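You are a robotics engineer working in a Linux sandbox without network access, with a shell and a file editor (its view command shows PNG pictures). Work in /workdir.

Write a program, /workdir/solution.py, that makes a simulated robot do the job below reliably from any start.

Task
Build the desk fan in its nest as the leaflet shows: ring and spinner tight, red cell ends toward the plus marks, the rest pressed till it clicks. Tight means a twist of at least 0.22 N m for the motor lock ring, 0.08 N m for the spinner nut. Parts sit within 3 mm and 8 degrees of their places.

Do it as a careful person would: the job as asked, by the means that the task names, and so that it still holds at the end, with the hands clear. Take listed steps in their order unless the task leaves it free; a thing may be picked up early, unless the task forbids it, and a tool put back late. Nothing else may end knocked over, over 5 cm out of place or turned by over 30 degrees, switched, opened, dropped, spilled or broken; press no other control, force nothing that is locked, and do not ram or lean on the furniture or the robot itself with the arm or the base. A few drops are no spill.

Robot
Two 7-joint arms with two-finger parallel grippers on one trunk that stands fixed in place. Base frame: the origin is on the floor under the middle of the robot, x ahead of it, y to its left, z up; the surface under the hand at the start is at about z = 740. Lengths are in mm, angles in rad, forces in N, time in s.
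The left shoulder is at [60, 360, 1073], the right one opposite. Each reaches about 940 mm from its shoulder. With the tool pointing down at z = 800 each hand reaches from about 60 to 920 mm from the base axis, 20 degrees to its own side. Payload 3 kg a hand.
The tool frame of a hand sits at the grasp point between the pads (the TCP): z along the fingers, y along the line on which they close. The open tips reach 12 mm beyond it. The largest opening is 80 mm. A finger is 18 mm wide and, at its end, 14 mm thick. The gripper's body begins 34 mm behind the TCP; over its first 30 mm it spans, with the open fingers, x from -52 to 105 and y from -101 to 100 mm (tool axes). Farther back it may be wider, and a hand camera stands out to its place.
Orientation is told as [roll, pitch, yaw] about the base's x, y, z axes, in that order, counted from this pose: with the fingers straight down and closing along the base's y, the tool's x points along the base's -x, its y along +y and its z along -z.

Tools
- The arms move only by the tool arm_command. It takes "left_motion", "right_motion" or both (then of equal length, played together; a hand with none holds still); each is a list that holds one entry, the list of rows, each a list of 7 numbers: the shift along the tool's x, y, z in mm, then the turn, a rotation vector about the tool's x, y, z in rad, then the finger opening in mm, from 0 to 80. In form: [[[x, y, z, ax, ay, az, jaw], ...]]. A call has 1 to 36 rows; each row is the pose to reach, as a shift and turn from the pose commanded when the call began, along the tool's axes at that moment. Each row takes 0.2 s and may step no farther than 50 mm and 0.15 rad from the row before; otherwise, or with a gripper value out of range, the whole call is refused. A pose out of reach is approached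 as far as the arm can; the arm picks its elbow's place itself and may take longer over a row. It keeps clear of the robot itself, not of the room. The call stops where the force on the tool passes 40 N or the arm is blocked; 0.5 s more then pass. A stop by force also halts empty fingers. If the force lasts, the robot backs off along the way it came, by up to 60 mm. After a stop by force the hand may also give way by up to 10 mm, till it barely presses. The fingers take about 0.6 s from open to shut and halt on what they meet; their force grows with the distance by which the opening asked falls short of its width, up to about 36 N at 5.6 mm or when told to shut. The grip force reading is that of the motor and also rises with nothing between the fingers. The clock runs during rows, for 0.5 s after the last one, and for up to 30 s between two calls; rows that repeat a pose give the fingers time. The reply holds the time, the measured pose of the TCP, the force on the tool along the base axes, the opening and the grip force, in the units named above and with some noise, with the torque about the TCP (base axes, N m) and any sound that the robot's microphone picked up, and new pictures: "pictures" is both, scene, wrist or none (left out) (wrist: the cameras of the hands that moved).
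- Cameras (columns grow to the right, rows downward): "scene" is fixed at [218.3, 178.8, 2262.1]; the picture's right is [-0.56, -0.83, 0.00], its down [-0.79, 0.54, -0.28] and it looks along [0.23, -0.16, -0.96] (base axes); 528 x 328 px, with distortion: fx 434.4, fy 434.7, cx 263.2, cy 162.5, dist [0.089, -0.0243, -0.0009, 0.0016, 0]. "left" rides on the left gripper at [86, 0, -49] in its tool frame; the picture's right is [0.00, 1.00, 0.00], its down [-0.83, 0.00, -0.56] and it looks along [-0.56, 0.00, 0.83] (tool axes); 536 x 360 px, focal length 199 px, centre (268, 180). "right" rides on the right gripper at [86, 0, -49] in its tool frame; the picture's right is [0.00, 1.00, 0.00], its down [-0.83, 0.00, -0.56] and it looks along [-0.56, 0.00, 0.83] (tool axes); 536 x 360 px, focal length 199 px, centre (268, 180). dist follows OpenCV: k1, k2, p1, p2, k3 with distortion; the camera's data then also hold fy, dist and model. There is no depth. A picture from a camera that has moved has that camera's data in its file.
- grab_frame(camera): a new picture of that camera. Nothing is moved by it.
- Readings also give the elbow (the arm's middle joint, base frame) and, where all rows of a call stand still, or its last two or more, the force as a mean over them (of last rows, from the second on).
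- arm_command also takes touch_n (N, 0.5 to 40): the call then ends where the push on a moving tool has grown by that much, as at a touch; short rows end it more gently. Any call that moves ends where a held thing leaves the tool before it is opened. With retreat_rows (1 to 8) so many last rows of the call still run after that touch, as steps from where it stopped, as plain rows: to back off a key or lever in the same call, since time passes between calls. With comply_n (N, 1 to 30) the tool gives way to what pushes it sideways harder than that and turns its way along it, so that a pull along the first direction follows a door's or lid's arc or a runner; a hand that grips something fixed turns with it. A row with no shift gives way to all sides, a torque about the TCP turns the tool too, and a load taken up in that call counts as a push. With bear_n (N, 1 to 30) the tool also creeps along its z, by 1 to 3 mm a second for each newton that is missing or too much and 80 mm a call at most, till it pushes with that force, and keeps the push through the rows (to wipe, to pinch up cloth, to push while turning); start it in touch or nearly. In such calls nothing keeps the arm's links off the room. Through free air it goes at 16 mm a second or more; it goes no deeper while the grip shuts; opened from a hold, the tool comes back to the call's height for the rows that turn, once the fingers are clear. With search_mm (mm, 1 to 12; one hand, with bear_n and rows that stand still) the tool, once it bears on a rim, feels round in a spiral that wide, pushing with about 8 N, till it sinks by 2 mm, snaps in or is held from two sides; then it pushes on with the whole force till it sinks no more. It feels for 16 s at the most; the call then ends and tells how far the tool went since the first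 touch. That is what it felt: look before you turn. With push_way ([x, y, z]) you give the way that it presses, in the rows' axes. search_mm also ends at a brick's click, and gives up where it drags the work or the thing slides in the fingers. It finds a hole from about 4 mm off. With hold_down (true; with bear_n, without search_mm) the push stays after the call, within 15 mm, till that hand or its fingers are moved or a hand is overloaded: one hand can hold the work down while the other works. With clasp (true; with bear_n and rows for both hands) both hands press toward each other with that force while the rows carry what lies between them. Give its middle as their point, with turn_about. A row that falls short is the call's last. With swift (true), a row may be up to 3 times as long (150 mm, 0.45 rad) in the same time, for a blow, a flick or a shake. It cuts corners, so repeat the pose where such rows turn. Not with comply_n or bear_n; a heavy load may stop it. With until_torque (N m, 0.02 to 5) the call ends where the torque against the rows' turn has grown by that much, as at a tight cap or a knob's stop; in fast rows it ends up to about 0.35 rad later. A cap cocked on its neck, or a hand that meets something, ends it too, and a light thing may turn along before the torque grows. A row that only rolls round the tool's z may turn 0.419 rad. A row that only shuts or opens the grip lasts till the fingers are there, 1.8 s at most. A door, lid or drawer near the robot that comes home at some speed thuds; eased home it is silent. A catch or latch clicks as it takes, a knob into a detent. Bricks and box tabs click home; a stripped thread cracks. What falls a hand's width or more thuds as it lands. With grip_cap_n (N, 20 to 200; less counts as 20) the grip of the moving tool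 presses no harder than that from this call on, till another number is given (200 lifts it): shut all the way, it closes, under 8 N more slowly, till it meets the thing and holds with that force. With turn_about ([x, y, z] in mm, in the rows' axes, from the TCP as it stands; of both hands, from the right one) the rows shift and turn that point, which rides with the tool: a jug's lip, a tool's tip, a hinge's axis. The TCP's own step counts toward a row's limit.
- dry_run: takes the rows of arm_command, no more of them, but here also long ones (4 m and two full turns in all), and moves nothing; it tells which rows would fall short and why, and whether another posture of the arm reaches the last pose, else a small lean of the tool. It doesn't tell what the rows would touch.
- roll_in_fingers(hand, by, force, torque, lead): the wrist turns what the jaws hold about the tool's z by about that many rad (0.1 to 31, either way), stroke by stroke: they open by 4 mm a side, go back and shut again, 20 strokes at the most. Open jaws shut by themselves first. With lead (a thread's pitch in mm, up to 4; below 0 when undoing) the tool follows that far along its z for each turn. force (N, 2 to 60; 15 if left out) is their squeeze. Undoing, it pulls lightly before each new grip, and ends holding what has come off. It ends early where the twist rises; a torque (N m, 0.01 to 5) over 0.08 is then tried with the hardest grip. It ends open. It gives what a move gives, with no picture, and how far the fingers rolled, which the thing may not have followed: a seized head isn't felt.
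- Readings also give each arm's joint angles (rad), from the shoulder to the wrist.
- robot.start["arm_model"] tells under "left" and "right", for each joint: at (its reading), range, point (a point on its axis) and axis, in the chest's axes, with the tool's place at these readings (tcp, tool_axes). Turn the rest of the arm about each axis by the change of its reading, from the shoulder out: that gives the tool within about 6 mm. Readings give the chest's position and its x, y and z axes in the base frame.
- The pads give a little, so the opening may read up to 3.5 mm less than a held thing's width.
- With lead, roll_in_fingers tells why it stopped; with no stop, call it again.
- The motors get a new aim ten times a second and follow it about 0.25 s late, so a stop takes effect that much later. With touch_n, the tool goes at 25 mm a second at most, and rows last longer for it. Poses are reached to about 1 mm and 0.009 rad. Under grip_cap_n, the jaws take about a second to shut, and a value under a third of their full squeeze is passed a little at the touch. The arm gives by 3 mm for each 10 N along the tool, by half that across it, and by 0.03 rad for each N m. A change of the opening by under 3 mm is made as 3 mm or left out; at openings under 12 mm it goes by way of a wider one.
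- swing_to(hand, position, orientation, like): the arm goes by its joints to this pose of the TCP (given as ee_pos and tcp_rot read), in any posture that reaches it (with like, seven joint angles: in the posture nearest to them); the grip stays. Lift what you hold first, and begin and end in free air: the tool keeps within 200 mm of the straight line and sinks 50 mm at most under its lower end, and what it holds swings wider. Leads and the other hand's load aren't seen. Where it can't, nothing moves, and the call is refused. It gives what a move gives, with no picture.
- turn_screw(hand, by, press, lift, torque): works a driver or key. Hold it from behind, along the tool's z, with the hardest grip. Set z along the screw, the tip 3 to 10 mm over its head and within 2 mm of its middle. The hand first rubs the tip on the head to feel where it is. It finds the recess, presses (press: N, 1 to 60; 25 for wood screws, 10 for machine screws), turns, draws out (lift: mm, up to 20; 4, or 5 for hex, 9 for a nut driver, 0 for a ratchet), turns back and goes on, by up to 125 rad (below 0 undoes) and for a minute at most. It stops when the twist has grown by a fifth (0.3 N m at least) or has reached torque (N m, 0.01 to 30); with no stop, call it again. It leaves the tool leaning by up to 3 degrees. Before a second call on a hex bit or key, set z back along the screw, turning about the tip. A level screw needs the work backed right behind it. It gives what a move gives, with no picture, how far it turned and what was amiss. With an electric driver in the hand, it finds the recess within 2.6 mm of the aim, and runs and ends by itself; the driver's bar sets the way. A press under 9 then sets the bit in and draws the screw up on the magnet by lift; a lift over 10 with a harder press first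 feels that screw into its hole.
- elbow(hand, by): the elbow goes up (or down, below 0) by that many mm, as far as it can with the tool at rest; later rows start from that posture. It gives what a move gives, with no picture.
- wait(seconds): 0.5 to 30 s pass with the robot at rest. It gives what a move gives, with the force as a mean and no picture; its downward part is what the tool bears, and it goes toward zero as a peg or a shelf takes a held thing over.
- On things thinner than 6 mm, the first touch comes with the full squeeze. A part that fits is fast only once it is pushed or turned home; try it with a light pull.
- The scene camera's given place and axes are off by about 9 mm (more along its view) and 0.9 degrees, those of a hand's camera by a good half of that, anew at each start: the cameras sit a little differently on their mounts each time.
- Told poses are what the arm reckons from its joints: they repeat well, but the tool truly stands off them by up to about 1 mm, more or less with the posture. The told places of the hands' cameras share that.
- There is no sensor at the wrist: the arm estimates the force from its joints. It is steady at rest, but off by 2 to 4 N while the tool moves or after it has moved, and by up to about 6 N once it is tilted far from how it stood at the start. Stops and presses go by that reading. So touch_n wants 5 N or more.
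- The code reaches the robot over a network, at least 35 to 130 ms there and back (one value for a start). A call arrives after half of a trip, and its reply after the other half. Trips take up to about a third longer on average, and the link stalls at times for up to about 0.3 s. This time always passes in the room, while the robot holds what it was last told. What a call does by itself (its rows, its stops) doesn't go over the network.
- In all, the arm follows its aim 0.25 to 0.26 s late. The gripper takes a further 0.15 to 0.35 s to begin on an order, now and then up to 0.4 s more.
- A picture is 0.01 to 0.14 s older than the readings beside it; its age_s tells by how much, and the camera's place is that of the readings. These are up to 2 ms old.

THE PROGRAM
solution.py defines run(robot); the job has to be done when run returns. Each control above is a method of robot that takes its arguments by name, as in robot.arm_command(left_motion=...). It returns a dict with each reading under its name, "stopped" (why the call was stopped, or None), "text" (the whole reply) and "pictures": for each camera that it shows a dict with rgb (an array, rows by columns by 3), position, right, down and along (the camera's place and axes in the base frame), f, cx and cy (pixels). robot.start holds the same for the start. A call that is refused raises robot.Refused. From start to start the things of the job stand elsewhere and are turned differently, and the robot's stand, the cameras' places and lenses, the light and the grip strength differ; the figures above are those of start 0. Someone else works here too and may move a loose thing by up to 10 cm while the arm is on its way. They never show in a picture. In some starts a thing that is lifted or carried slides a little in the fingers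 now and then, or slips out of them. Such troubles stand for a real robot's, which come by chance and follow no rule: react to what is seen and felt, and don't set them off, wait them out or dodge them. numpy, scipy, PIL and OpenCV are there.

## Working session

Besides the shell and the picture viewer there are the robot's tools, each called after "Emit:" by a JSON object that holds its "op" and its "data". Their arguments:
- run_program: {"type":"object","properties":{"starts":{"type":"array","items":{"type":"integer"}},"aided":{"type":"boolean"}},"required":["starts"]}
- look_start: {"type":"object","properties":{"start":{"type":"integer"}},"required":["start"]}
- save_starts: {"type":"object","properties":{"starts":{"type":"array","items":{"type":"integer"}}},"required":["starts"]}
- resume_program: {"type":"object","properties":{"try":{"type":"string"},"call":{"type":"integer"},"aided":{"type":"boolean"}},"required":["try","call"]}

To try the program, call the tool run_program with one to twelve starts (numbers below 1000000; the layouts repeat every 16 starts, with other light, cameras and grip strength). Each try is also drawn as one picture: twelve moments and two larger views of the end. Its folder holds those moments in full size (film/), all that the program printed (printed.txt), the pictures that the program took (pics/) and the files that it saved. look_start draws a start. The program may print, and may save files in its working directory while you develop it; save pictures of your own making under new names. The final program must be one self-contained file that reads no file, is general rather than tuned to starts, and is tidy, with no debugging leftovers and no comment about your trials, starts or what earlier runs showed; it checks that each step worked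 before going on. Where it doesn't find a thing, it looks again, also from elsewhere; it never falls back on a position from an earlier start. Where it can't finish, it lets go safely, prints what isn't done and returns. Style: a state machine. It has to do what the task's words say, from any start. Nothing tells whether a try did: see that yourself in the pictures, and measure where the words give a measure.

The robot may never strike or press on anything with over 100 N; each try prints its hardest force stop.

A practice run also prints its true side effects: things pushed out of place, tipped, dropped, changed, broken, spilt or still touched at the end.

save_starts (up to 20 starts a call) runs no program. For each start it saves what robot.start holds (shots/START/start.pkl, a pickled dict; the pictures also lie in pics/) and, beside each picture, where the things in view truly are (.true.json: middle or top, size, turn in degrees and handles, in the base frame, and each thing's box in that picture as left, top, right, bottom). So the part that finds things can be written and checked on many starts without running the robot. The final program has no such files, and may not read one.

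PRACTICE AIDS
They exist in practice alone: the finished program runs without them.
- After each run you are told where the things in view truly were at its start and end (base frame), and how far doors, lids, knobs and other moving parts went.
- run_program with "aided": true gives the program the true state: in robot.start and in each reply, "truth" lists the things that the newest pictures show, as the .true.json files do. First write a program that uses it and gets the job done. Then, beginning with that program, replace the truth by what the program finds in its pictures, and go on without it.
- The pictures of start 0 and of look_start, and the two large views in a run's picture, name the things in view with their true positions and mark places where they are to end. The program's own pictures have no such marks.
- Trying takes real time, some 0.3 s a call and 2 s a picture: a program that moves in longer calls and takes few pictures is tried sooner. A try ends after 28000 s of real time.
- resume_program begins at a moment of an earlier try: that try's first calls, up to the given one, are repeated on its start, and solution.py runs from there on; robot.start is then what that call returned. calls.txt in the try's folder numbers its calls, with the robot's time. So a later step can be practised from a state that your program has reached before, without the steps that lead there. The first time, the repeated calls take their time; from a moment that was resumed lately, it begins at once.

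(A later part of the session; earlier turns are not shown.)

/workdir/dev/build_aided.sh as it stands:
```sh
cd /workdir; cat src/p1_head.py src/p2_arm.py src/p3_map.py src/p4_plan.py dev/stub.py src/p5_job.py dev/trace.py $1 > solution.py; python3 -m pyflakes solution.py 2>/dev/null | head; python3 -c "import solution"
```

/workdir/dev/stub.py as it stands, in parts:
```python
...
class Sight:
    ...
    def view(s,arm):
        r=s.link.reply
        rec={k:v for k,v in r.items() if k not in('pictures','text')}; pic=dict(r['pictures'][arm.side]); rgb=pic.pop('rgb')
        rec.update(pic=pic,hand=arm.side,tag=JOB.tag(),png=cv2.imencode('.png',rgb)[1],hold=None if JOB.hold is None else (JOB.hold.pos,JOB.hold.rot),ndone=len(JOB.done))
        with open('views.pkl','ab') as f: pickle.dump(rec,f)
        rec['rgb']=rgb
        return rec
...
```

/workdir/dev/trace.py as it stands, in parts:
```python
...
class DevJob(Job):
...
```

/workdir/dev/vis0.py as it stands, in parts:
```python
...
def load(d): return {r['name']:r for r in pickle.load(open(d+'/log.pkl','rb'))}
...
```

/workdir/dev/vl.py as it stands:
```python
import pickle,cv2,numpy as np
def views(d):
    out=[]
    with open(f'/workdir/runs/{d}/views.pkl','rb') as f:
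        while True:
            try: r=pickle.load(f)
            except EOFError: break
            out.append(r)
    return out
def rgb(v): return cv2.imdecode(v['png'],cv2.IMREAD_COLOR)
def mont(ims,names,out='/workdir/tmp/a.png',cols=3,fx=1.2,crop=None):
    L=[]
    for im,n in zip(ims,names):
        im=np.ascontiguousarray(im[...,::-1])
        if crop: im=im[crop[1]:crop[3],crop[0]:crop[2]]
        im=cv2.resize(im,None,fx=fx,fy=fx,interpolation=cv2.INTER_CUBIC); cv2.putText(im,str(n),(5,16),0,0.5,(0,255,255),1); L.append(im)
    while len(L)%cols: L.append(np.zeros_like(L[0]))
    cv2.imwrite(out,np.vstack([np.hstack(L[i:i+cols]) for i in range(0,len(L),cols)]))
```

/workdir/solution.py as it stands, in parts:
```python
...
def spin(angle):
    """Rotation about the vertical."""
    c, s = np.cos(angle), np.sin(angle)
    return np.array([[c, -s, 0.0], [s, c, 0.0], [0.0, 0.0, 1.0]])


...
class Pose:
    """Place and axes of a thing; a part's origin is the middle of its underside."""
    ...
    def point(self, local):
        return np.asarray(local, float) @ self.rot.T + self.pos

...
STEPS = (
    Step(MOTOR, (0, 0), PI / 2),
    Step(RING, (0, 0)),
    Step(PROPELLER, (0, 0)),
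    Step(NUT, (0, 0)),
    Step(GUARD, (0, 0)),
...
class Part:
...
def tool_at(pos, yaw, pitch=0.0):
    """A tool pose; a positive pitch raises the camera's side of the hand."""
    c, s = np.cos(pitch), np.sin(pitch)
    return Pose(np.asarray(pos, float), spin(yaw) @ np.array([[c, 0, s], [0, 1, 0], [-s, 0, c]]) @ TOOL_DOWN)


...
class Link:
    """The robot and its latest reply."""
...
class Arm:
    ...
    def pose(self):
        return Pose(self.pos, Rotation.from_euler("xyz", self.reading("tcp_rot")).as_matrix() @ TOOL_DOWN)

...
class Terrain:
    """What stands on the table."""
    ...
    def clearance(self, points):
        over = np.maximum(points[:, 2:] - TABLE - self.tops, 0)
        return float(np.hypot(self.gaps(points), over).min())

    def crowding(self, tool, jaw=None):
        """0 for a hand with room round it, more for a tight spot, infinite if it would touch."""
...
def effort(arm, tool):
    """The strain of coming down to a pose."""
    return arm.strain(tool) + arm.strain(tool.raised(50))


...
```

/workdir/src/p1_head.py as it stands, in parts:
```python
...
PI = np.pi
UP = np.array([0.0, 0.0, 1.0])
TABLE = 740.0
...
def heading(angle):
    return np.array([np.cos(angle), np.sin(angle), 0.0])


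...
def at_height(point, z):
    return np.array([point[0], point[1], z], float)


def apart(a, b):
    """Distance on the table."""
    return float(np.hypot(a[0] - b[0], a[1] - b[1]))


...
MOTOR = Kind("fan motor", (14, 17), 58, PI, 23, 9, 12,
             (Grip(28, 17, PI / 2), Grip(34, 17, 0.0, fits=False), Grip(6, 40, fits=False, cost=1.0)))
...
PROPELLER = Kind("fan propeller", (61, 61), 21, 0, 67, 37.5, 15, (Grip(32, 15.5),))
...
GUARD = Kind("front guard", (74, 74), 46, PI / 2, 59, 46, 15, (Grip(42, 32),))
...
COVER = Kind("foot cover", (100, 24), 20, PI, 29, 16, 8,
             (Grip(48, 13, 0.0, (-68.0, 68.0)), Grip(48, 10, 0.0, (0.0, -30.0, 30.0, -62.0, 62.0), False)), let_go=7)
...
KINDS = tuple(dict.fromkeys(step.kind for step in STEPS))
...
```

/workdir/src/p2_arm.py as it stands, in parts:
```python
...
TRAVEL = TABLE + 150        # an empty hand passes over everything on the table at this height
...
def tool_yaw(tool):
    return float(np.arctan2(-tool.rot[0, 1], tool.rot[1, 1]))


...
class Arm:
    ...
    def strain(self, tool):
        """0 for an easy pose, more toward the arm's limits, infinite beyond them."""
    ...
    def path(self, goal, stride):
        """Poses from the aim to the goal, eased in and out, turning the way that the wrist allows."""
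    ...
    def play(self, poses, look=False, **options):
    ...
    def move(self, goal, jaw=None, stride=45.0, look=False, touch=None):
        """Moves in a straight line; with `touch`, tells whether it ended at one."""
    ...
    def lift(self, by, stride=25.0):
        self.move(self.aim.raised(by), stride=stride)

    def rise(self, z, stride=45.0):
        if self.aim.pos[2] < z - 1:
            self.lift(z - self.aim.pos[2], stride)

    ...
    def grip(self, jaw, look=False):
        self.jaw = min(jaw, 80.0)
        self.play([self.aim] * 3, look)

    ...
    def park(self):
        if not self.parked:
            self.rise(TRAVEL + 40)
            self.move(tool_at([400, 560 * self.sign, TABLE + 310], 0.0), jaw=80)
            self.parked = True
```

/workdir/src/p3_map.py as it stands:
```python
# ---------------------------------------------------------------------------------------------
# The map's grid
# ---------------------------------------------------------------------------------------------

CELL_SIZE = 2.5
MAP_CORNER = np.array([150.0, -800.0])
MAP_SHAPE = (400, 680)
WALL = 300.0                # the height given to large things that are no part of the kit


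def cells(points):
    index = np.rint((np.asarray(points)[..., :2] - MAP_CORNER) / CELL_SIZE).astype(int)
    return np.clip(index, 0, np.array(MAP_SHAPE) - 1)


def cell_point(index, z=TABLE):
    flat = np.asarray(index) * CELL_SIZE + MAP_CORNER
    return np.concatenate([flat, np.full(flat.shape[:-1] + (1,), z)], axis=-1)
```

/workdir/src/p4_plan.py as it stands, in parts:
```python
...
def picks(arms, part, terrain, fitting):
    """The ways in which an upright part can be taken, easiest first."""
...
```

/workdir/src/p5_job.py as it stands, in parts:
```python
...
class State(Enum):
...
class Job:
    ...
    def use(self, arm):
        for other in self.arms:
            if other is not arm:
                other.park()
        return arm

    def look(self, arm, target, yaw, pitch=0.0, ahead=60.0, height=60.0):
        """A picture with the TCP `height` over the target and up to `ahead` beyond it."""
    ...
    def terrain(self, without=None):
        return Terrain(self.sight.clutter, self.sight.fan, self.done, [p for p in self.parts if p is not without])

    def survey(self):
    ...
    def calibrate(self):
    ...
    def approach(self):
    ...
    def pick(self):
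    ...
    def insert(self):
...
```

View /workdir/tmp/a.png

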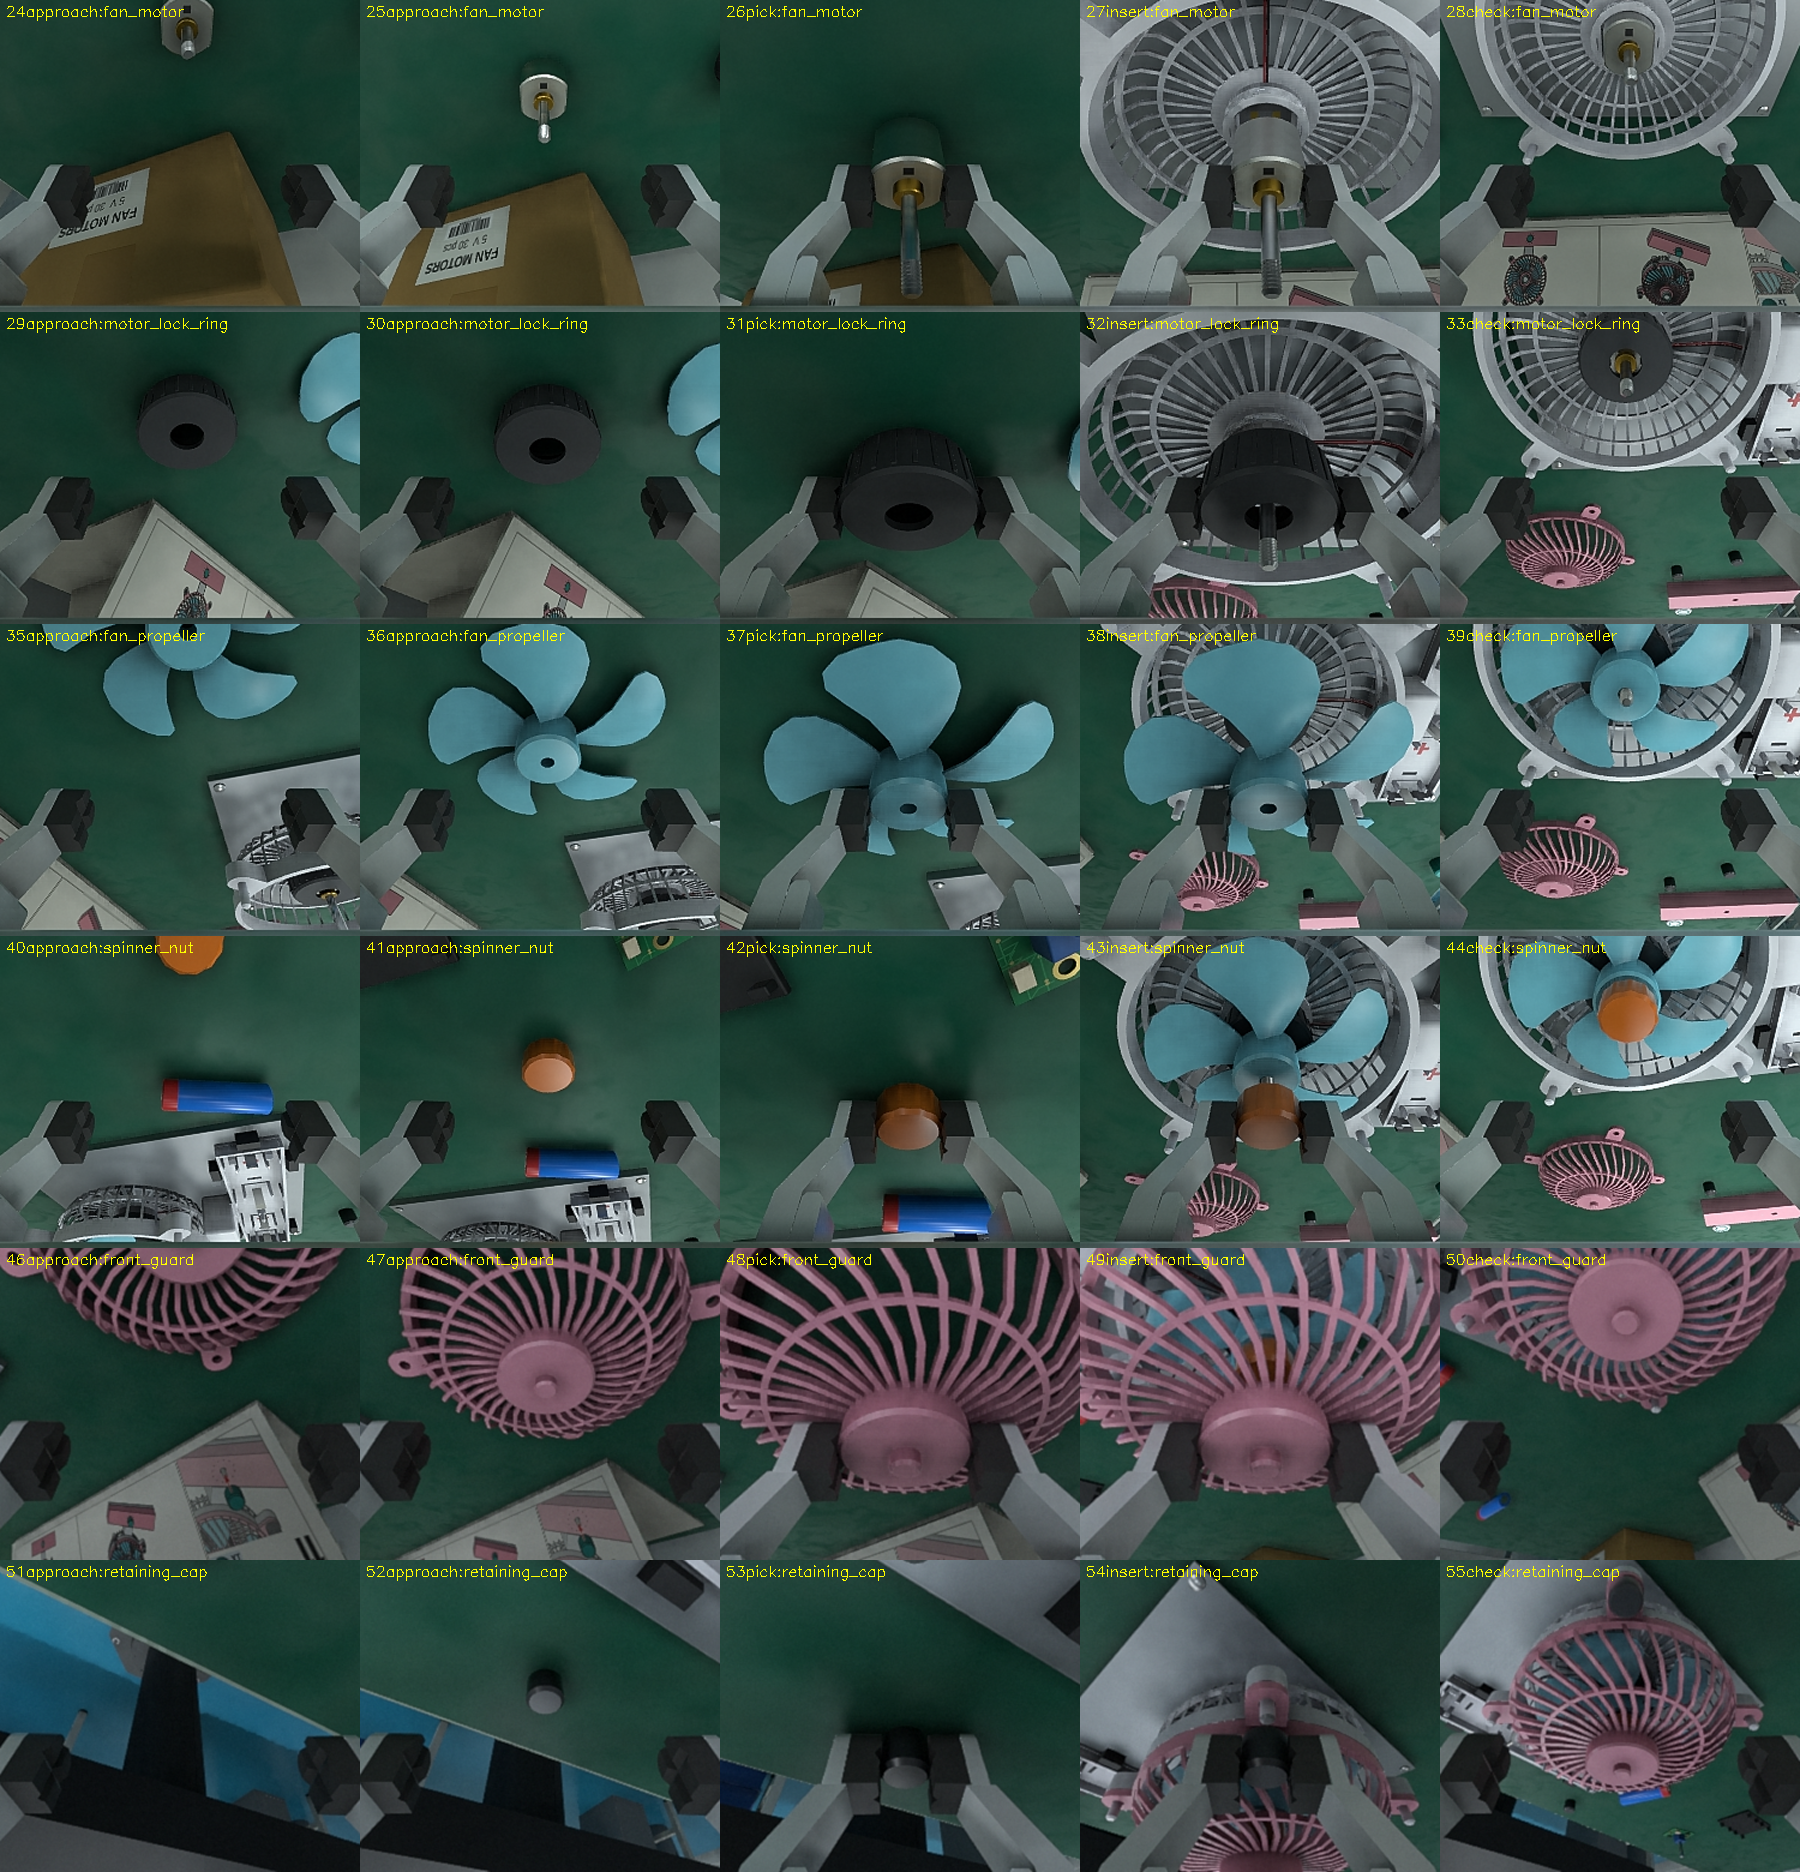

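View /workdir/tmp/b.png

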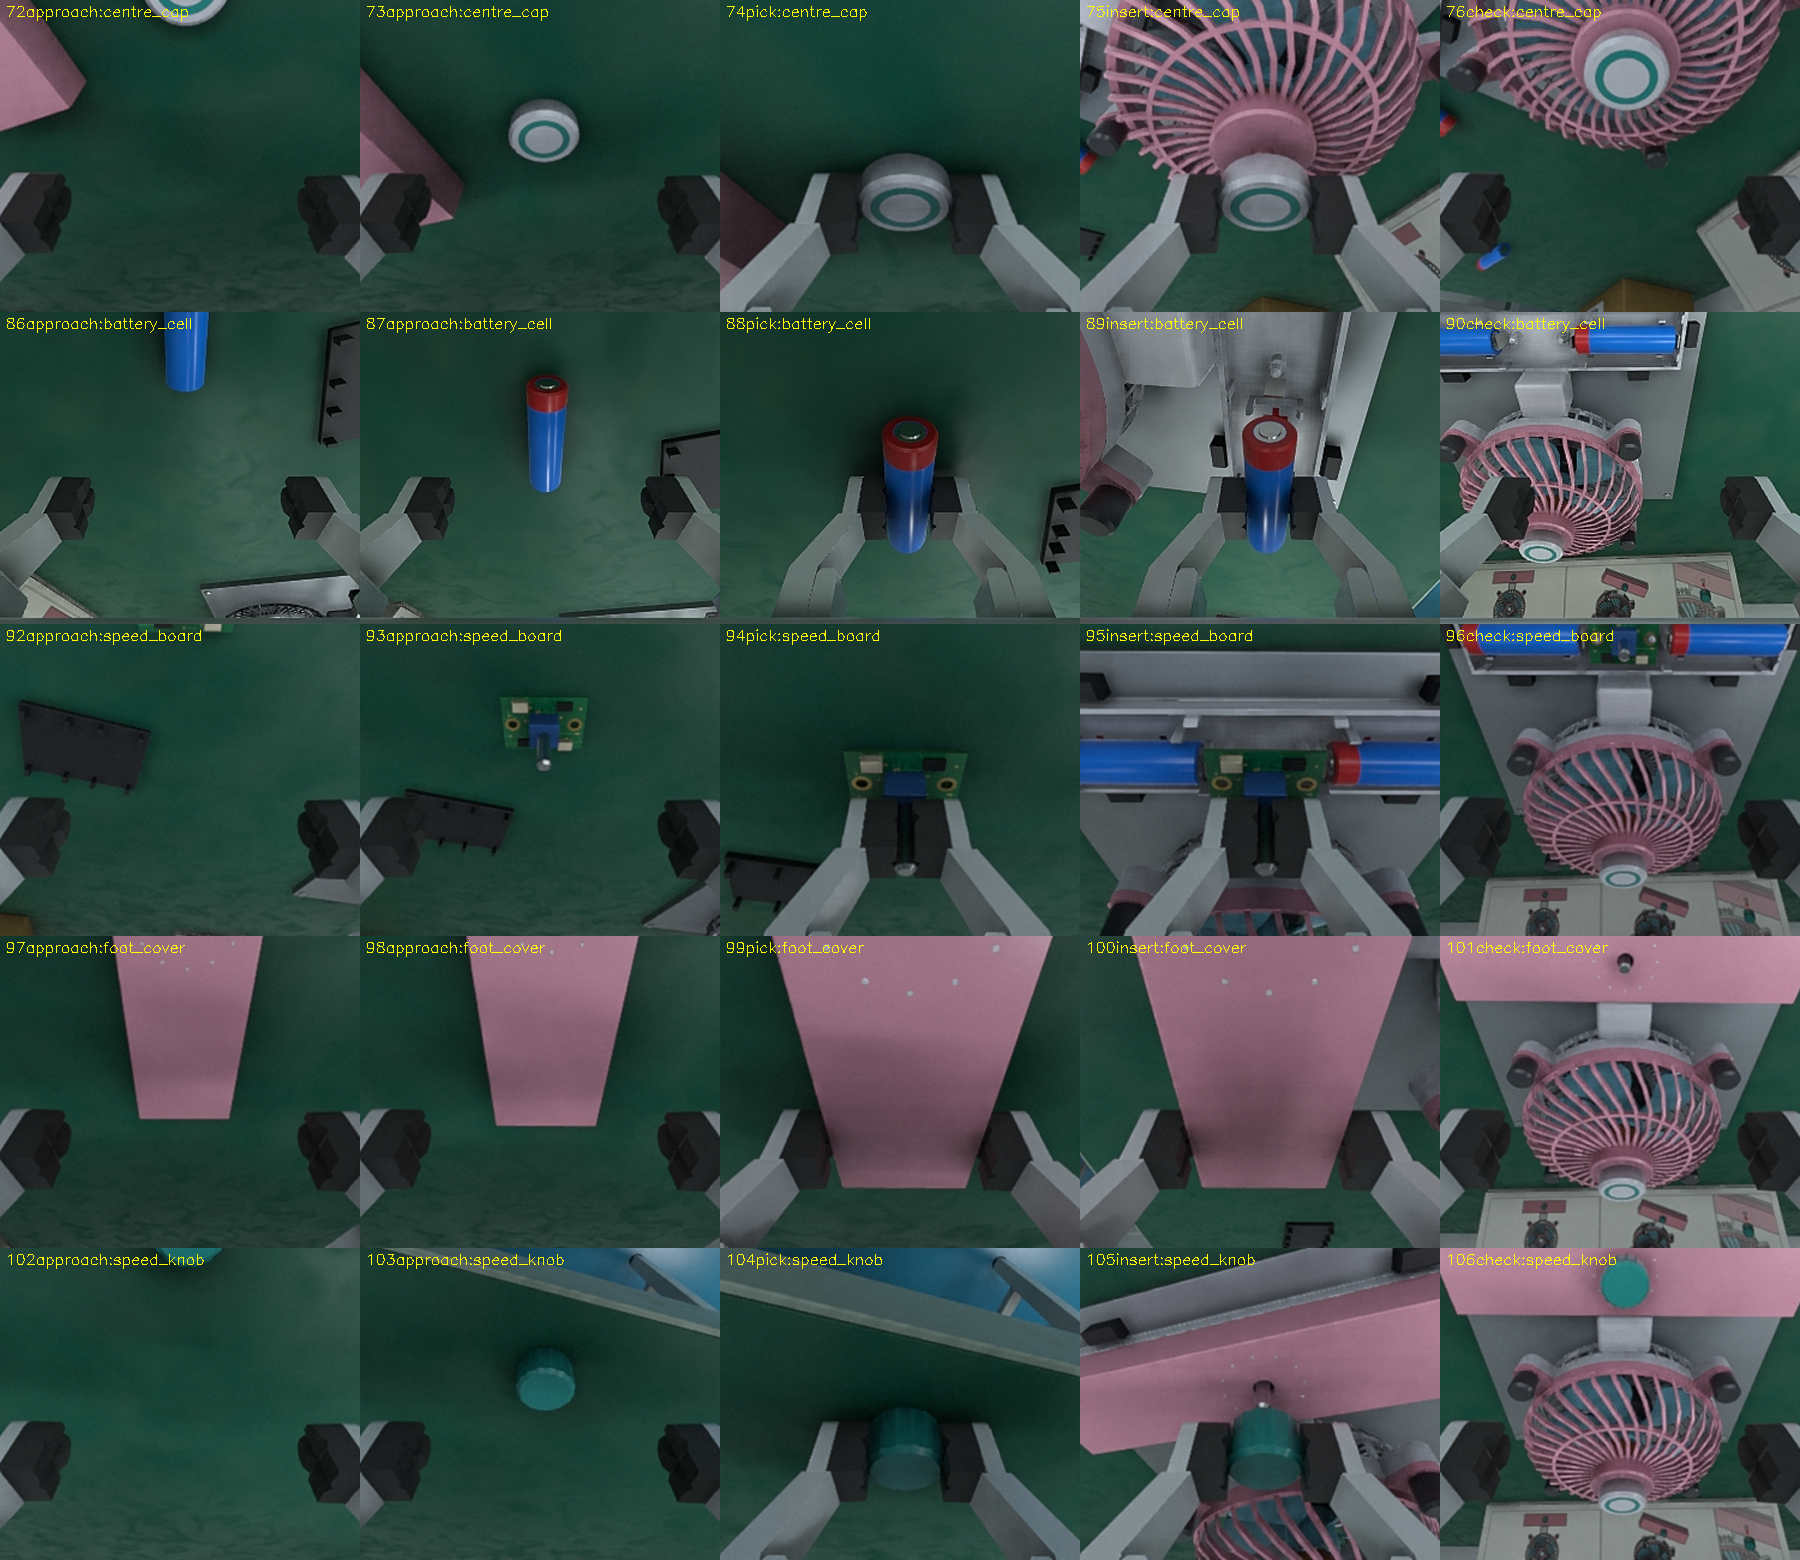

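```bash
cd /workdir && python3 -c "
import sys; sys.path.insert(0,'dev')
from vl import *
from scipy.spatial.transform import Rotation as Rot
import glob,os
for d in sorted(glob.glob('runs/01[12]*')):
  V=views(os.path.basename(d)); last=None
  for v in V:
    st,name=v['tag'].split(':'); name=name.replace('_',' '); h=v['hand']
    if st in('pick','insert'):
        R=Rot.from_euler('xyz',v[h+'_tcp_rot']).as_matrix()@np.diag([-1,1,-1.]); p=np.array(v[h+'_ee_pos'])
        c=[t for t in v['truth'] if t['name']==name]
        if not c: print(d,name,st,'no truth'); last=None; continue
        t=min(c,key=lambda t:np.linalg.norm(t['centre']-p)); l=(t['centre']-p)@R
        if st=='pick': last=(l,t['yaw']-np.degrees(v[h+'_tcp_rot'][2]),t['tilt'])
        elif last is not None:
            dl=l-last[0]; dy=(t['yaw']-np.degrees(v[h+'_tcp_rot'][2])-last[1]+180)%360-180
            if np.abs(dl).max()>1.3 or abs(dy)>2.5 or (t['tilt']>1 and 'cell' not in name): print(d,name,np.round(dl,1),round(dy,1),t['tilt'])
"; for s in 0 1 3 8 11; do echo == $s; grep heard runs/012_start$s/trace.txt | sed -E 's/ p=.* q3=[-0-9.]*//' | cut -c1-120; done
```

```text
runs/011_start8 retaining cap [ 1.  -0.1  0. ] 0.8 3
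runs/012_start0 spinner nut [-0.2 -0.1  0.2] -3.9 0
runs/012_start0 speed board [-0.1  1.6 -0.4] 0.1 0
runs/012_start0 foot cover [-0.3  0.4  2.8] -0.3 2
== 0
181 insert:retaining_cap l t=601.3 n=8 {'bear_n': 12} H=-2.0 heard: snap
204 insert:retaining_cap r t=644.1 n=8 {'bear_n': 12} H=-2.2 heard: snap
224 insert:retaining_cap l t=680.9 n=8 {'bear_n': 12} H=-1.4 heard: snap
243 insert:retaining_cap l t=712.1 n=8 {'bear_n': 12} H=-0.1 heard: snap
262 insert:centre_cap l t=741.8 n=8 {'bear_n': 14} H=0.3 heard: snap
291 press:battery_cell l t=789.4 n=8 {'bear_n': 22} heard: snap
342 press:battery_cell r t=888.9 n=10 {'bear_n': 8} heard: snap
393 press:foot_cover l t=980.1 n=8 {'bear_n': 30} heard: snap
411 insert:speed_knob l t=1008.6 n=8 {'bear_n': 14} H=-0.5 heard: snap
== 1
195 insert:retaining_cap l t=612.3 n=8 {'bear_n': 12} H=-2.3 heard: snap
219 insert:retaining_cap r t=659.0 n=8 {'bear_n': 12} H=-1.4 heard: snap
238 insert:retaining_cap l t=691.1 n=6 {'bear_n': 8} H=-1.3 heard: snap
257 insert:retaining_cap l t=721.5 n=6 {'bear_n': 8} H=-1.2 heard: snap
277 insert:centre_cap l t=755.6 n=8 {'bear_n': 14} H=-1.0 heard: snap
321 press:battery_cell r t=832.4 n=8 {'bear_n': 22} heard: snap
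346 press:battery_cell r t=874.3 n=8 {'bear_n': 22} heard: snap
399 press:foot_cover l t=964.8 n=8 {'bear_n': 30} heard: snap
417 insert:speed_knob l t=991.7 n=8 {'bear_n': 14} H=-1.2 heard: snap
== 3
207 insert:retaining_cap l t=641.7 n=8 {'bear_n': 12} H=-1.9 heard: snap
232 insert:retaining_cap r t=692.1 n=8 {'bear_n': 12} H=-0.9 heard: snap
252 insert:retaining_cap l t=729.9 n=8 {'bear_n': 12} H=-1.3 heard: snap
272 insert:retaining_cap r t=766.9 n=8 {'bear_n': 12} H=-1.7 heard: snap
291 insert:centre_cap r t=797.5 n=8 {'bear_n': 14} H=-1.8 heard: snap
292 insert:centre_cap r t=799.4 n=3  H=-1.8 heard: pop
334 press:battery_cell r t=871.9 n=8 {'bear_n': 22} heard: snap
359 press:battery_cell r t=915.9 n=8 {'bear_n': 22} heard: snap
450 press:foot_cover l t=1089.8 n=8 {'bear_n': 30} heard: snap
475 press:speed_knob l t=1131.7 n=8 {'bear_n': 25} heard: snap
== 8
179 insert:retaining_cap l t=584.7 n=8 {'bear_n': 12} H=-1.4 heard: snap
198 insert:retaining_cap l t=619.2 n=8 {'bear_n': 12} H=-2.6 heard: snap
217 insert:retaining_cap l t=651.2 n=8 {'bear_n': 12} H=-1.7 heard: snap
236 insert:retaining_cap l t=681.9 n=8 {'bear_n': 12} H=0.0 heard: snap
254 insert:centre_cap l t=710.3 n=6 {'bear_n': 8} H=-0.5 heard: snap
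285 press:battery_cell r t=768.5 n=8 {'bear_n': 22} heard: snap
310 press:battery_cell r t=814.0 n=8 {'bear_n': 22} heard: snap
363 press:foot_cover l t=904.9 n=8 {'bear_n': 30} heard: snap
387 press:speed_knob l t=942.9 n=8 {'bear_n': 25} heard: snap
== 11
```

```bash
cd /workdir && for s in 0 1 3 8; do grep -E '(insert|press):(speed_knob|foot_cover)' runs/012_start$s/trace.txt | grep -E 'bear|touch' | cut -c1-220; done; python3 -c "
import cv2,numpy as np
cv2.imwrite('tmp/a.png',np.vstack([cv2.imread('runs/012_start%d/map.png'%s) for s in (5,11)]))"
```

```text
384 insert:foot_cover l t=963.4 n=9 {'touch_n': 7} p=[561.0, -37.7, 782.8] r=[-0.005, 0.002, -1.571] F=[-0.7, -1.4, 4.4] Tz=-0.03 w=47.3 q3=0.176 H=1.8 
385 insert:foot_cover l t=965.2 n=6 {'bear_n': 8} p=[561.3, -37.8, 782.6] r=[-0.004, 0.0, -1.569] F=[-1.5, -0.5, 7.6] Tz=0.04 w=47.3 q3=0.176 H=1.5 
392 press:foot_cover l t=977.9 n=10 {'bear_n': 8} p=[562.2, 51.8, 789.5] r=[-0.004, -0.004, -0.002] F=[-0.9, 1.2, 8.0] Tz=-0.09 w=0.0 q3=-0.03 
393 press:foot_cover l t=980.1 n=8 {'bear_n': 30} p=[562.0, 51.3, 788.3] r=[-0.004, -0.005, -0.002] F=[-9.5, 7.4, 30.9] Tz=0.0 w=0.0 q3=-0.03 heard: snap
409 insert:speed_knob l t=1004.6 n=7 {'touch_n': 7} p=[561.6, 29.6, 793.8] r=[0.0, -0.002, -0.525] F=[-1.5, 0.3, 2.4] Tz=0.05 w=23.2 q3=0.038 H=0.7 
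410 insert:speed_knob l t=1006.4 n=6 {'bear_n': 8} p=[561.7, 29.3, 793.6] r=[0.009, 0.002, -0.523] F=[-0.8, 0.2, 8.8] Tz=-0.03 w=23.2 q3=0.031 H=0.5 
411 insert:speed_knob l t=1008.6 n=8 {'bear_n': 14} p=[562.1, 29.3, 792.6] r=[0.009, 0.002, -0.525] F=[-2.5, 2.0, 13.3] Tz=-0.01 w=23.2 q3=0.031 H=-0.5 heard: snap
390 insert:foot_cover l t=948.5 n=9 {'touch_n': 7} p=[512.5, 61.6, 782.3] r=[0.0, 0.002, -1.571] F=[-0.5, 1.7, 1.1] Tz=0.13 w=47.2 q3=0.539 H=1.2 
391 insert:foot_cover l t=950.2 n=6 {'bear_n': 8} p=[512.9, 61.5, 782.0] r=[0.0, 0.007, -1.569] F=[-3.2, 2.4, 6.6] Tz=0.25 w=47.2 q3=0.536 H=1.3 
398 press:foot_cover l t=962.6 n=10 {'bear_n': 8} p=[512.5, 152.3, 789.9] r=[0.003, -0.002, 0.002] F=[-3.0, 2.2, 9.1] Tz=0.0 w=0.0 q3=0.358 
399 press:foot_cover l t=964.8 n=8 {'bear_n': 30} p=[512.4, 152.8, 788.7] r=[0.003, -0.003, 0.0] F=[-11.9, 6.8, 32.4] Tz=-0.05 w=0.0 q3=0.351 heard: snap
415 insert:speed_knob l t=987.6 n=7 {'touch_n': 7} p=[512.4, 129.4, 801.0] r=[0.0, 0.003, -0.262] F=[-1.3, -0.5, 0.1] Tz=-0.01 w=23.0 q3=0.414 H=7.9 stopped in row 6 (left hand): the force on the tool changed by as much 
416 insert:speed_knob l t=989.5 n=6 {'bear_n': 8} p=[513.0, 129.9, 792.8] r=[0.0, 0.003, -0.262] F=[-5.2, 2.6, 11.4] Tz=0.16 w=23.0 q3=0.394 H=-0.3 
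417 insert:speed_knob l t=991.7 n=8 {'bear_n': 14} p=[512.9, 129.9, 791.9] r=[-0.002, 0.001, -0.262] F=[-6.2, 1.9, 14.4] Tz=0.11 w=23.0 q3=0.394 H=-1.2 heard: snap
441 insert:foot_cover l t=1073.1 n=9 {'touch_n': 7} p=[611.0, -88.0, 782.0] r=[0.0, 0.005, -1.574] F=[-1.9, -0.8, 3.0] Tz=0.16 w=47.5 q3=0.384 H=1.5 stopped in row 9 (left hand): the force on the tool changed by as much 
442 insert:foot_cover l t=1075.0 n=6 {'bear_n': 8} p=[611.7, -88.7, 781.5] r=[0.0, 0.005, -1.571] F=[-3.3, 1.0, 7.6] Tz=0.22 w=47.5 q3=0.382 H=1.0 
449 press:foot_cover l t=1087.5 n=10 {'bear_n': 8} p=[611.4, 1.4, 790.3] r=[0.0, -0.002, 0.0] F=[-3.8, 0.0, 7.4] Tz=0.07 w=0.0 q3=0.131 
450 press:foot_cover l t=1089.8 n=8 {'bear_n': 30} p=[611.7, 1.4, 788.8] r=[-0.003, -0.005, 0.0] F=[-12.4, 5.4, 30.5] Tz=0.06 w=0.0 q3=0.129 heard: snap
466 insert:speed_knob l t=1113.7 n=8 {'touch_n': 7} p=[611.5, -19.9, 801.8] r=[0.004, 0.002, -0.26] F=[-1.5, 1.1, 1.1] Tz=0.01 w=23.3 q3=0.147 H=9.0 stopped in row 6 (left hand): the force on the tool changed by as much 
467 insert:speed_knob l t=1115.5 n=6 {'bear_n': 8} p=[612.3, -20.3, 801.4] r=[0.003, -0.002, -0.258] F=[-1.2, 2.7, 8.0] Tz=0.02 w=23.3 q3=0.145 H=8.6 
468 insert:speed_knob l t=1118.1 n=6 {'bear_n': 8, 'search_mm': 4} p=[612.0, -20.2, 794.1] r=[-0.002, -0.001, -0.26] F=[-2.0, -0.3, 4.6] Tz=0.06 w=23.3 q3=0.147 H=1.3 the left tool went since the first touch: [0.0, 0.0, 
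469 insert:speed_knob l t=1120.3 n=8 {'bear_n': 14} p=[613.0, -20.5, 793.9] r=[-0.002, -0.003, -0.258] F=[-5.4, 1.7, 13.9] Tz=0.06 w=23.3 q3=0.147 H=1.1 
474 press:speed_knob l t=1129.5 n=10 {'bear_n': 8} p=[611.4, -20.5, 806.1] r=[-0.002, -0.004, 0.002] F=[-2.9, 0.7, 8.2] Tz=0.14 w=0.0 q3=0.099 
475 press:speed_knob l t=1131.7 n=8 {'bear_n': 25} p=[612.8, -20.8, 805.1] r=[-0.002, -0.004, 0.003] F=[-8.4, 6.0, 25.4] Tz=0.1 w=0.0 q3=0.099 heard: snap
354 insert:foot_cover l t=888.2 n=9 {'touch_n': 7} p=[511.2, 61.7, 782.1] r=[-0.002, 0.0, -1.574] F=[0.6, -1.1, 5.4] Tz=-0.07 w=47.2 q3=0.478 H=1.1 
355 insert:foot_cover l t=890.0 n=6 {'bear_n': 8} p=[511.3, 61.5, 782.0] r=[-0.002, 0.002, -1.574] F=[0.3, -0.4, 7.6] Tz=-0.07 w=47.2 q3=0.476 H=1.2 
362 press:foot_cover l t=902.8 n=10 {'bear_n': 8} p=[511.3, 151.7, 789.5] r=[-0.004, -0.002, 0.0] F=[0.3, 0.1, 6.0] Tz=0.05 w=0.0 q3=0.29 
363 press:foot_cover l t=904.9 n=8 {'bear_n': 30} p=[511.7, 151.6, 788.1] r=[-0.002, -0.003, 0.0] F=[-6.7, 4.7, 28.5] Tz=0.02 w=0.0 q3=0.284 heard: snap
379 insert:speed_knob l t=928.5 n=7 {'touch_n': 7} p=[511.3, 129.5, 793.5] r=[-0.002, 0.007, -0.258] F=[0.4, -0.4, 1.7] Tz=0.03 w=22.9 q3=0.246 H=0.6 
380 insert:speed_knob l t=930.3 n=6 {'bear_n': 8} p=[511.7, 129.3, 793.3] r=[-0.002, 0.005, -0.258] F=[-0.4, -0.2, 7.5] Tz=0.03 w=22.9 q3=0.244 H=0.4 
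381 insert:speed_knob l t=932.5 n=8 {'bear_n': 14} p=[511.7, 129.5, 793.4] r=[-0.002, 0.0, -0.258] F=[0.1, 0.7, 12.1] Tz=0.06 w=22.9 q3=0.241 H=0.5 
386 press:speed_knob l t=940.7 n=10 {'bear_n': 8} p=[511.7, 129.8, 805.4] r=[0.002, 0.004, -0.005] F=[-1.8, -0.1, 8.5] Tz=0.0 w=0.0 q3=0.211 
387 press:speed_knob l t=942.9 n=8 {'bear_n': 25} p=[512.1, 129.8, 803.9] r=[0.002, 0.004, -0.003] F=[-5.6, 3.9, 25.0] Tz=0.06 w=0.0 q3=0.208 heard: snap
```

View /workdir/tmp/a.png

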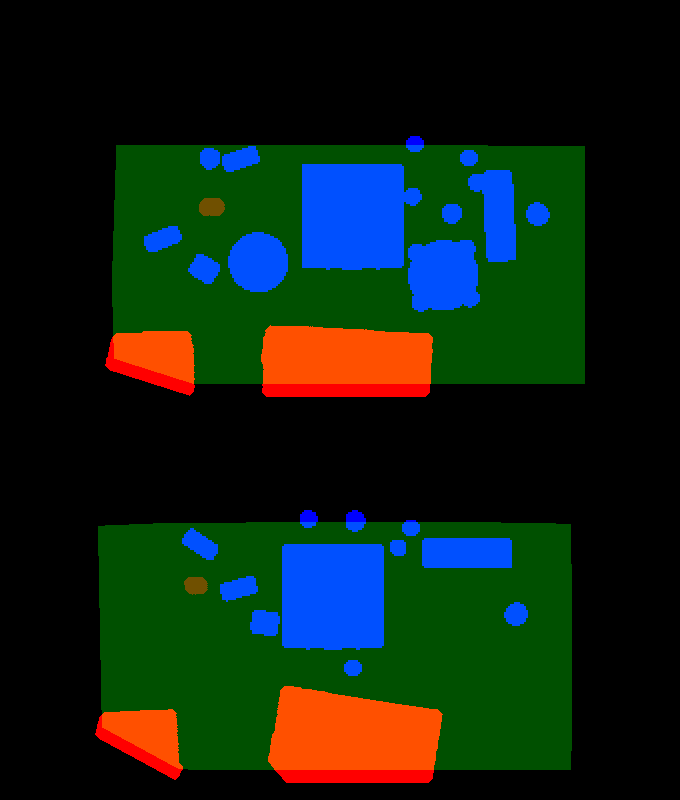

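```bash
cd /workdir && cat tmp/plantest.py | head -40; cat > tmp/p5.py <<'E'
import sys,pickle; sys.path.insert(0,'/workdir')
import solution as S, numpy as np
from scipy import ndimage
class R: start=pickle.load(open('/workdir/shots/5/start.pkl','rb'))
link=S.Link(R); arms=[S.Arm(link,s) for s in('left','right')]
fp,parts,h,table=pickle.load(open('/workdir/runs/012_start5/survey1.pkl','rb'))
K={k.name:k for k in S.KINDS}
fan=S.Pose(fp,np.eye(3)); parts=[S.Part(K[n],S.Pose(p,S.spin(y))) for n,p,y in parts]
cl=[(t,ndimage.distance_transform_edt(h!=t)*2.5) for t in (14.,300.) if (h==t).any()]
p=[p for p in parts if p.kind is S.PROPELLER][0]; print(fp,p.pose.pos)
T=S.Terrain(cl,fan,S.STEPS[:2],[q for q in parts if q is not p])
for y in S.TURNS:
    t=S.tool_at(p.pose.pos+[0,0,27.5],y); print(round(y,2),[round(S.effort(a,t),1) for a in arms],round(T.crowding(t,48),1),round(T.clearance(t.point(S.HAND_BODY)),1))
E
python3 tmp/p5.py
```

```text
import sys,json,pickle,time; sys.path.insert(0,'.')
from solution import *
class L: pass
for s in (0,1,2,8,9,13,15):
    T={}
    for c in ['scene','left','right']:
        for t in json.load(open(f'shots/{s}/pics/000_{c}.true.json'))['things']: T[(t['name'],tuple(t['centre']))]=t
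    st=pickle.load(open(f'shots/{s}/start.pkl','rb')); l=L(); l.reply=st
    arms=[Arm(l,h) for h in('left','right')]
    b=[t['centre'] for t in T.values() if t['name']=='desk fan body'] or [np.array(t['centre'])+[33,395,0] for t in T.values() if 'holder' in t['name']] or [[498,130]]
    fan=Pose(at_height(b[0],740)+[37,0,0],spin(0)); fans={a:fan for a in arms}
    parts=[Part(k,true_pose(t) if k.symmetry else Pose(true_pose(t).pos,spin(0))) for t in T.values() for k in KINDS if k.name==t['name']]
    cl=np.zeros(MAP_SHAPE,np.float32); P=cell_point(np.moveaxis(np.indices(MAP_SHAPE),0,-1))
    cl[(P[...,0]>b[0][0]+250)&(abs(P[...,1]-b[0][1]+50)<210)]=WALL
    cl[(P[...,0]>b[0][0]+280)&(P[...,1]<b[0][1]-440)]=WALL
    table=(P[...,0]>b[0][0]-185)&(abs(P[...,1]-b[0][1]+50)<580)
    cl=[(WALL,ndimage.distance_transform_edt(cl==0)*CELL_SIZE)]
    done=[]; out=[]; t0=time.time()
    for step in STEPS:
        ps=[p for p in parts if p.kind is step.kind]
        if ps:
            part=min(ps,key=lambda p:apart(p.pose.pos,fan.point([*step.place,0]))); parts.remove(part)
            ter=Terrain(cl,fan,done,parts); p=fitting_plan(arms,part,step,fans,ter); txt=f'{p.arm.side[0]}{p.cost:.1f}'+(f'p{tool_pitch(p.tool):.2f}' if abs(tool_pitch(p.tool))>.01 else '') if p else 'x'
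            if p is None or p.cost>7:
                r=relay_plan(arms,part,step,fans,ter,table); txt+=f'/R{r.arm.side[0]}{r.cost:.1f}p{tool_pitch(r.tool):.2f}' if r else '/NONE'
            out.append(step.kind.name.split()[-1]+':'+txt)
        done.append(step)
    print(s,fan.pos[:2],f'{time.time()-t0:.1f}s',' '.join(out))
[735.  79. 740.] [ 803.25326314 -156.69495922  740.        ]
0.0 [inf, np.float64(0.9)] 0 43.8
0.26 [inf, np.float64(0.9)] 0 43.5
0.52 [inf, np.float64(0.9)] 0 49.3
0.79 [inf, np.float64(0.9)] 0 60.3
1.05 [inf, np.float64(0.9)] 0 61.3
1.31 [inf, np.float64(0.9)] 0 40.1
1.57 [inf, np.float64(0.9)] 0 36.4
1.83 [inf, np.float64(0.9)] 0 36.4
2.09 [inf, np.float64(0.9)] 0 40.9
2.36 [inf, np.float64(0.9)] 0 60.3
2.62 [inf, np.float64(0.9)] 0 65.0
2.88 [inf, np.float64(0.9)] 0 48.6
-3.14 [inf, np.float64(1.3)] 0 43.8
-2.88 [inf, np.float64(2.3)] 0 43.5
-2.62 [inf, inf] 0 49.3
-2.36 [inf, inf] 0 65.0
-2.09 [inf, inf] 0 65.2
-1.83 [inf, inf] 0 54.7
-1.57 [inf, inf] 0 56.4
-1.31 [inf, np.float64(2.4)] 0 53.8
-1.05 [inf, np.float64(1.3)] 0 55.9
-0.79 [inf, np.float64(0.9)] 0 61.0
-0.52 [inf, np.float64(0.9)] 0 65.0
-0.26 [inf, np.float64(0.9)] 0 48.6
```

```bash
cd /workdir && cat > dev/collect.py <<'E'
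def run(robot):
    global JOB
    JOB=J=DevJob(robot); n=int(os.getcwd().split('start')[-1]); rng=np.random.default_rng(n)
    J.tag=lambda: J.state+':'+J.what
    J.what='x'
    try:
        J.survey(); J.calibrate()
        L,R=J.arms
        if n==2:
            J.state='hand'
            L.park(); R.park()
            L.move(tool_at([560,170,1040],-PI/2,-0.75))
            for yaw in (0,PI/2,PI/4,2.6):
                R.move(tool_at([560,-110,960],yaw)); o=J.link.reply
                L.move(L.aim,look=True); J.sight.view(L)
            L.park(); R.park()
        for kind in KINDS:
            J.what=kind.name.replace(' ','_')
            try:
                part=[p for p in J.parts if p.kind is kind][0]
                ps=picks(J.arms,part,J.terrain(without=part),False)
                if not ps: continue
                J.plan=plan=ps[0]; plan.goal=part.pose; arm=J.use(plan.arm)
                if J.approach() is not State.PICK: continue
                J.pick(); J.state='drop'
                if n%2==0:
                    d=heading(rng.uniform(0,6.28))*rng.choice([0,25])
                    arm.lift(rng.uniform(45,95),stride=20)
                    a=arm.aim; arm.jaw=plan.grip.width+8; J.hold=None
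                    try: arm.play([Pose(a.pos+d*k*0.5+UP*10*k,a.rot) for k in range(1,6)])
                    except Setback: pass
                else:
                    arm.lift(100,stride=20); a=arm.aim
                    arm.move(tool_at(a.pos,tool_yaw(a),1.35)); arm.lift(-25)
                    J.hold=None; arm.grip(plan.grip.width+12); arm.lift(60); arm.move(tool_at(arm.aim.pos,tool_yaw(a)))
                arm.rise(TRAVEL); J.state='dropped'
                t=tool_at(at_height(part.pose.pos,TRAVEL)+40*heading(tool_yaw(a)),tool_yaw(a))
                if arm.strain(t)+J.terrain().crowding(t,80)==np.inf: t=arm.aim
                arm.move(t,jaw=80,look=True); v=J.sight.view(arm)
                c=[t for t in v['truth'] if t['name']==kind.name and apart(t['centre'],part.pose.pos)<130]
                if c:
                    t=min(c,key=lambda t:apart(t['centre'],part.pose.pos)); print(kind.name[-6:],t['tilt'],round(apart(t['centre'],part.pose.pos)),end='; ')
                    part.pose=Pose(at_height(t['centre'],TABLE),spin(np.radians(t['yaw'])))
                    for ahead,h in((60,75),(0,65)):
                        J.look(arm,part.pose.pos,tool_yaw(a),0,ahead,h+(30 if kind in(GUARD,MOTOR,PROPELLER,COVER) else 0))
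                else: print(kind.name,'gone',end='; ')
            except Setback as e:
                print(kind.name,e,end='; '); J.hold=None; arm.grip(min(80,arm.opening+20)); arm.rise(TRAVEL)
        J.what='after'
        import io,contextlib
        with contextlib.redirect_stdout(io.StringIO()): J.survey()
    except Exception: print(traceback.format_exc()[-600:])
E
sh dev/build_aided.sh dev/collect.py
```

```text
(no output)
```

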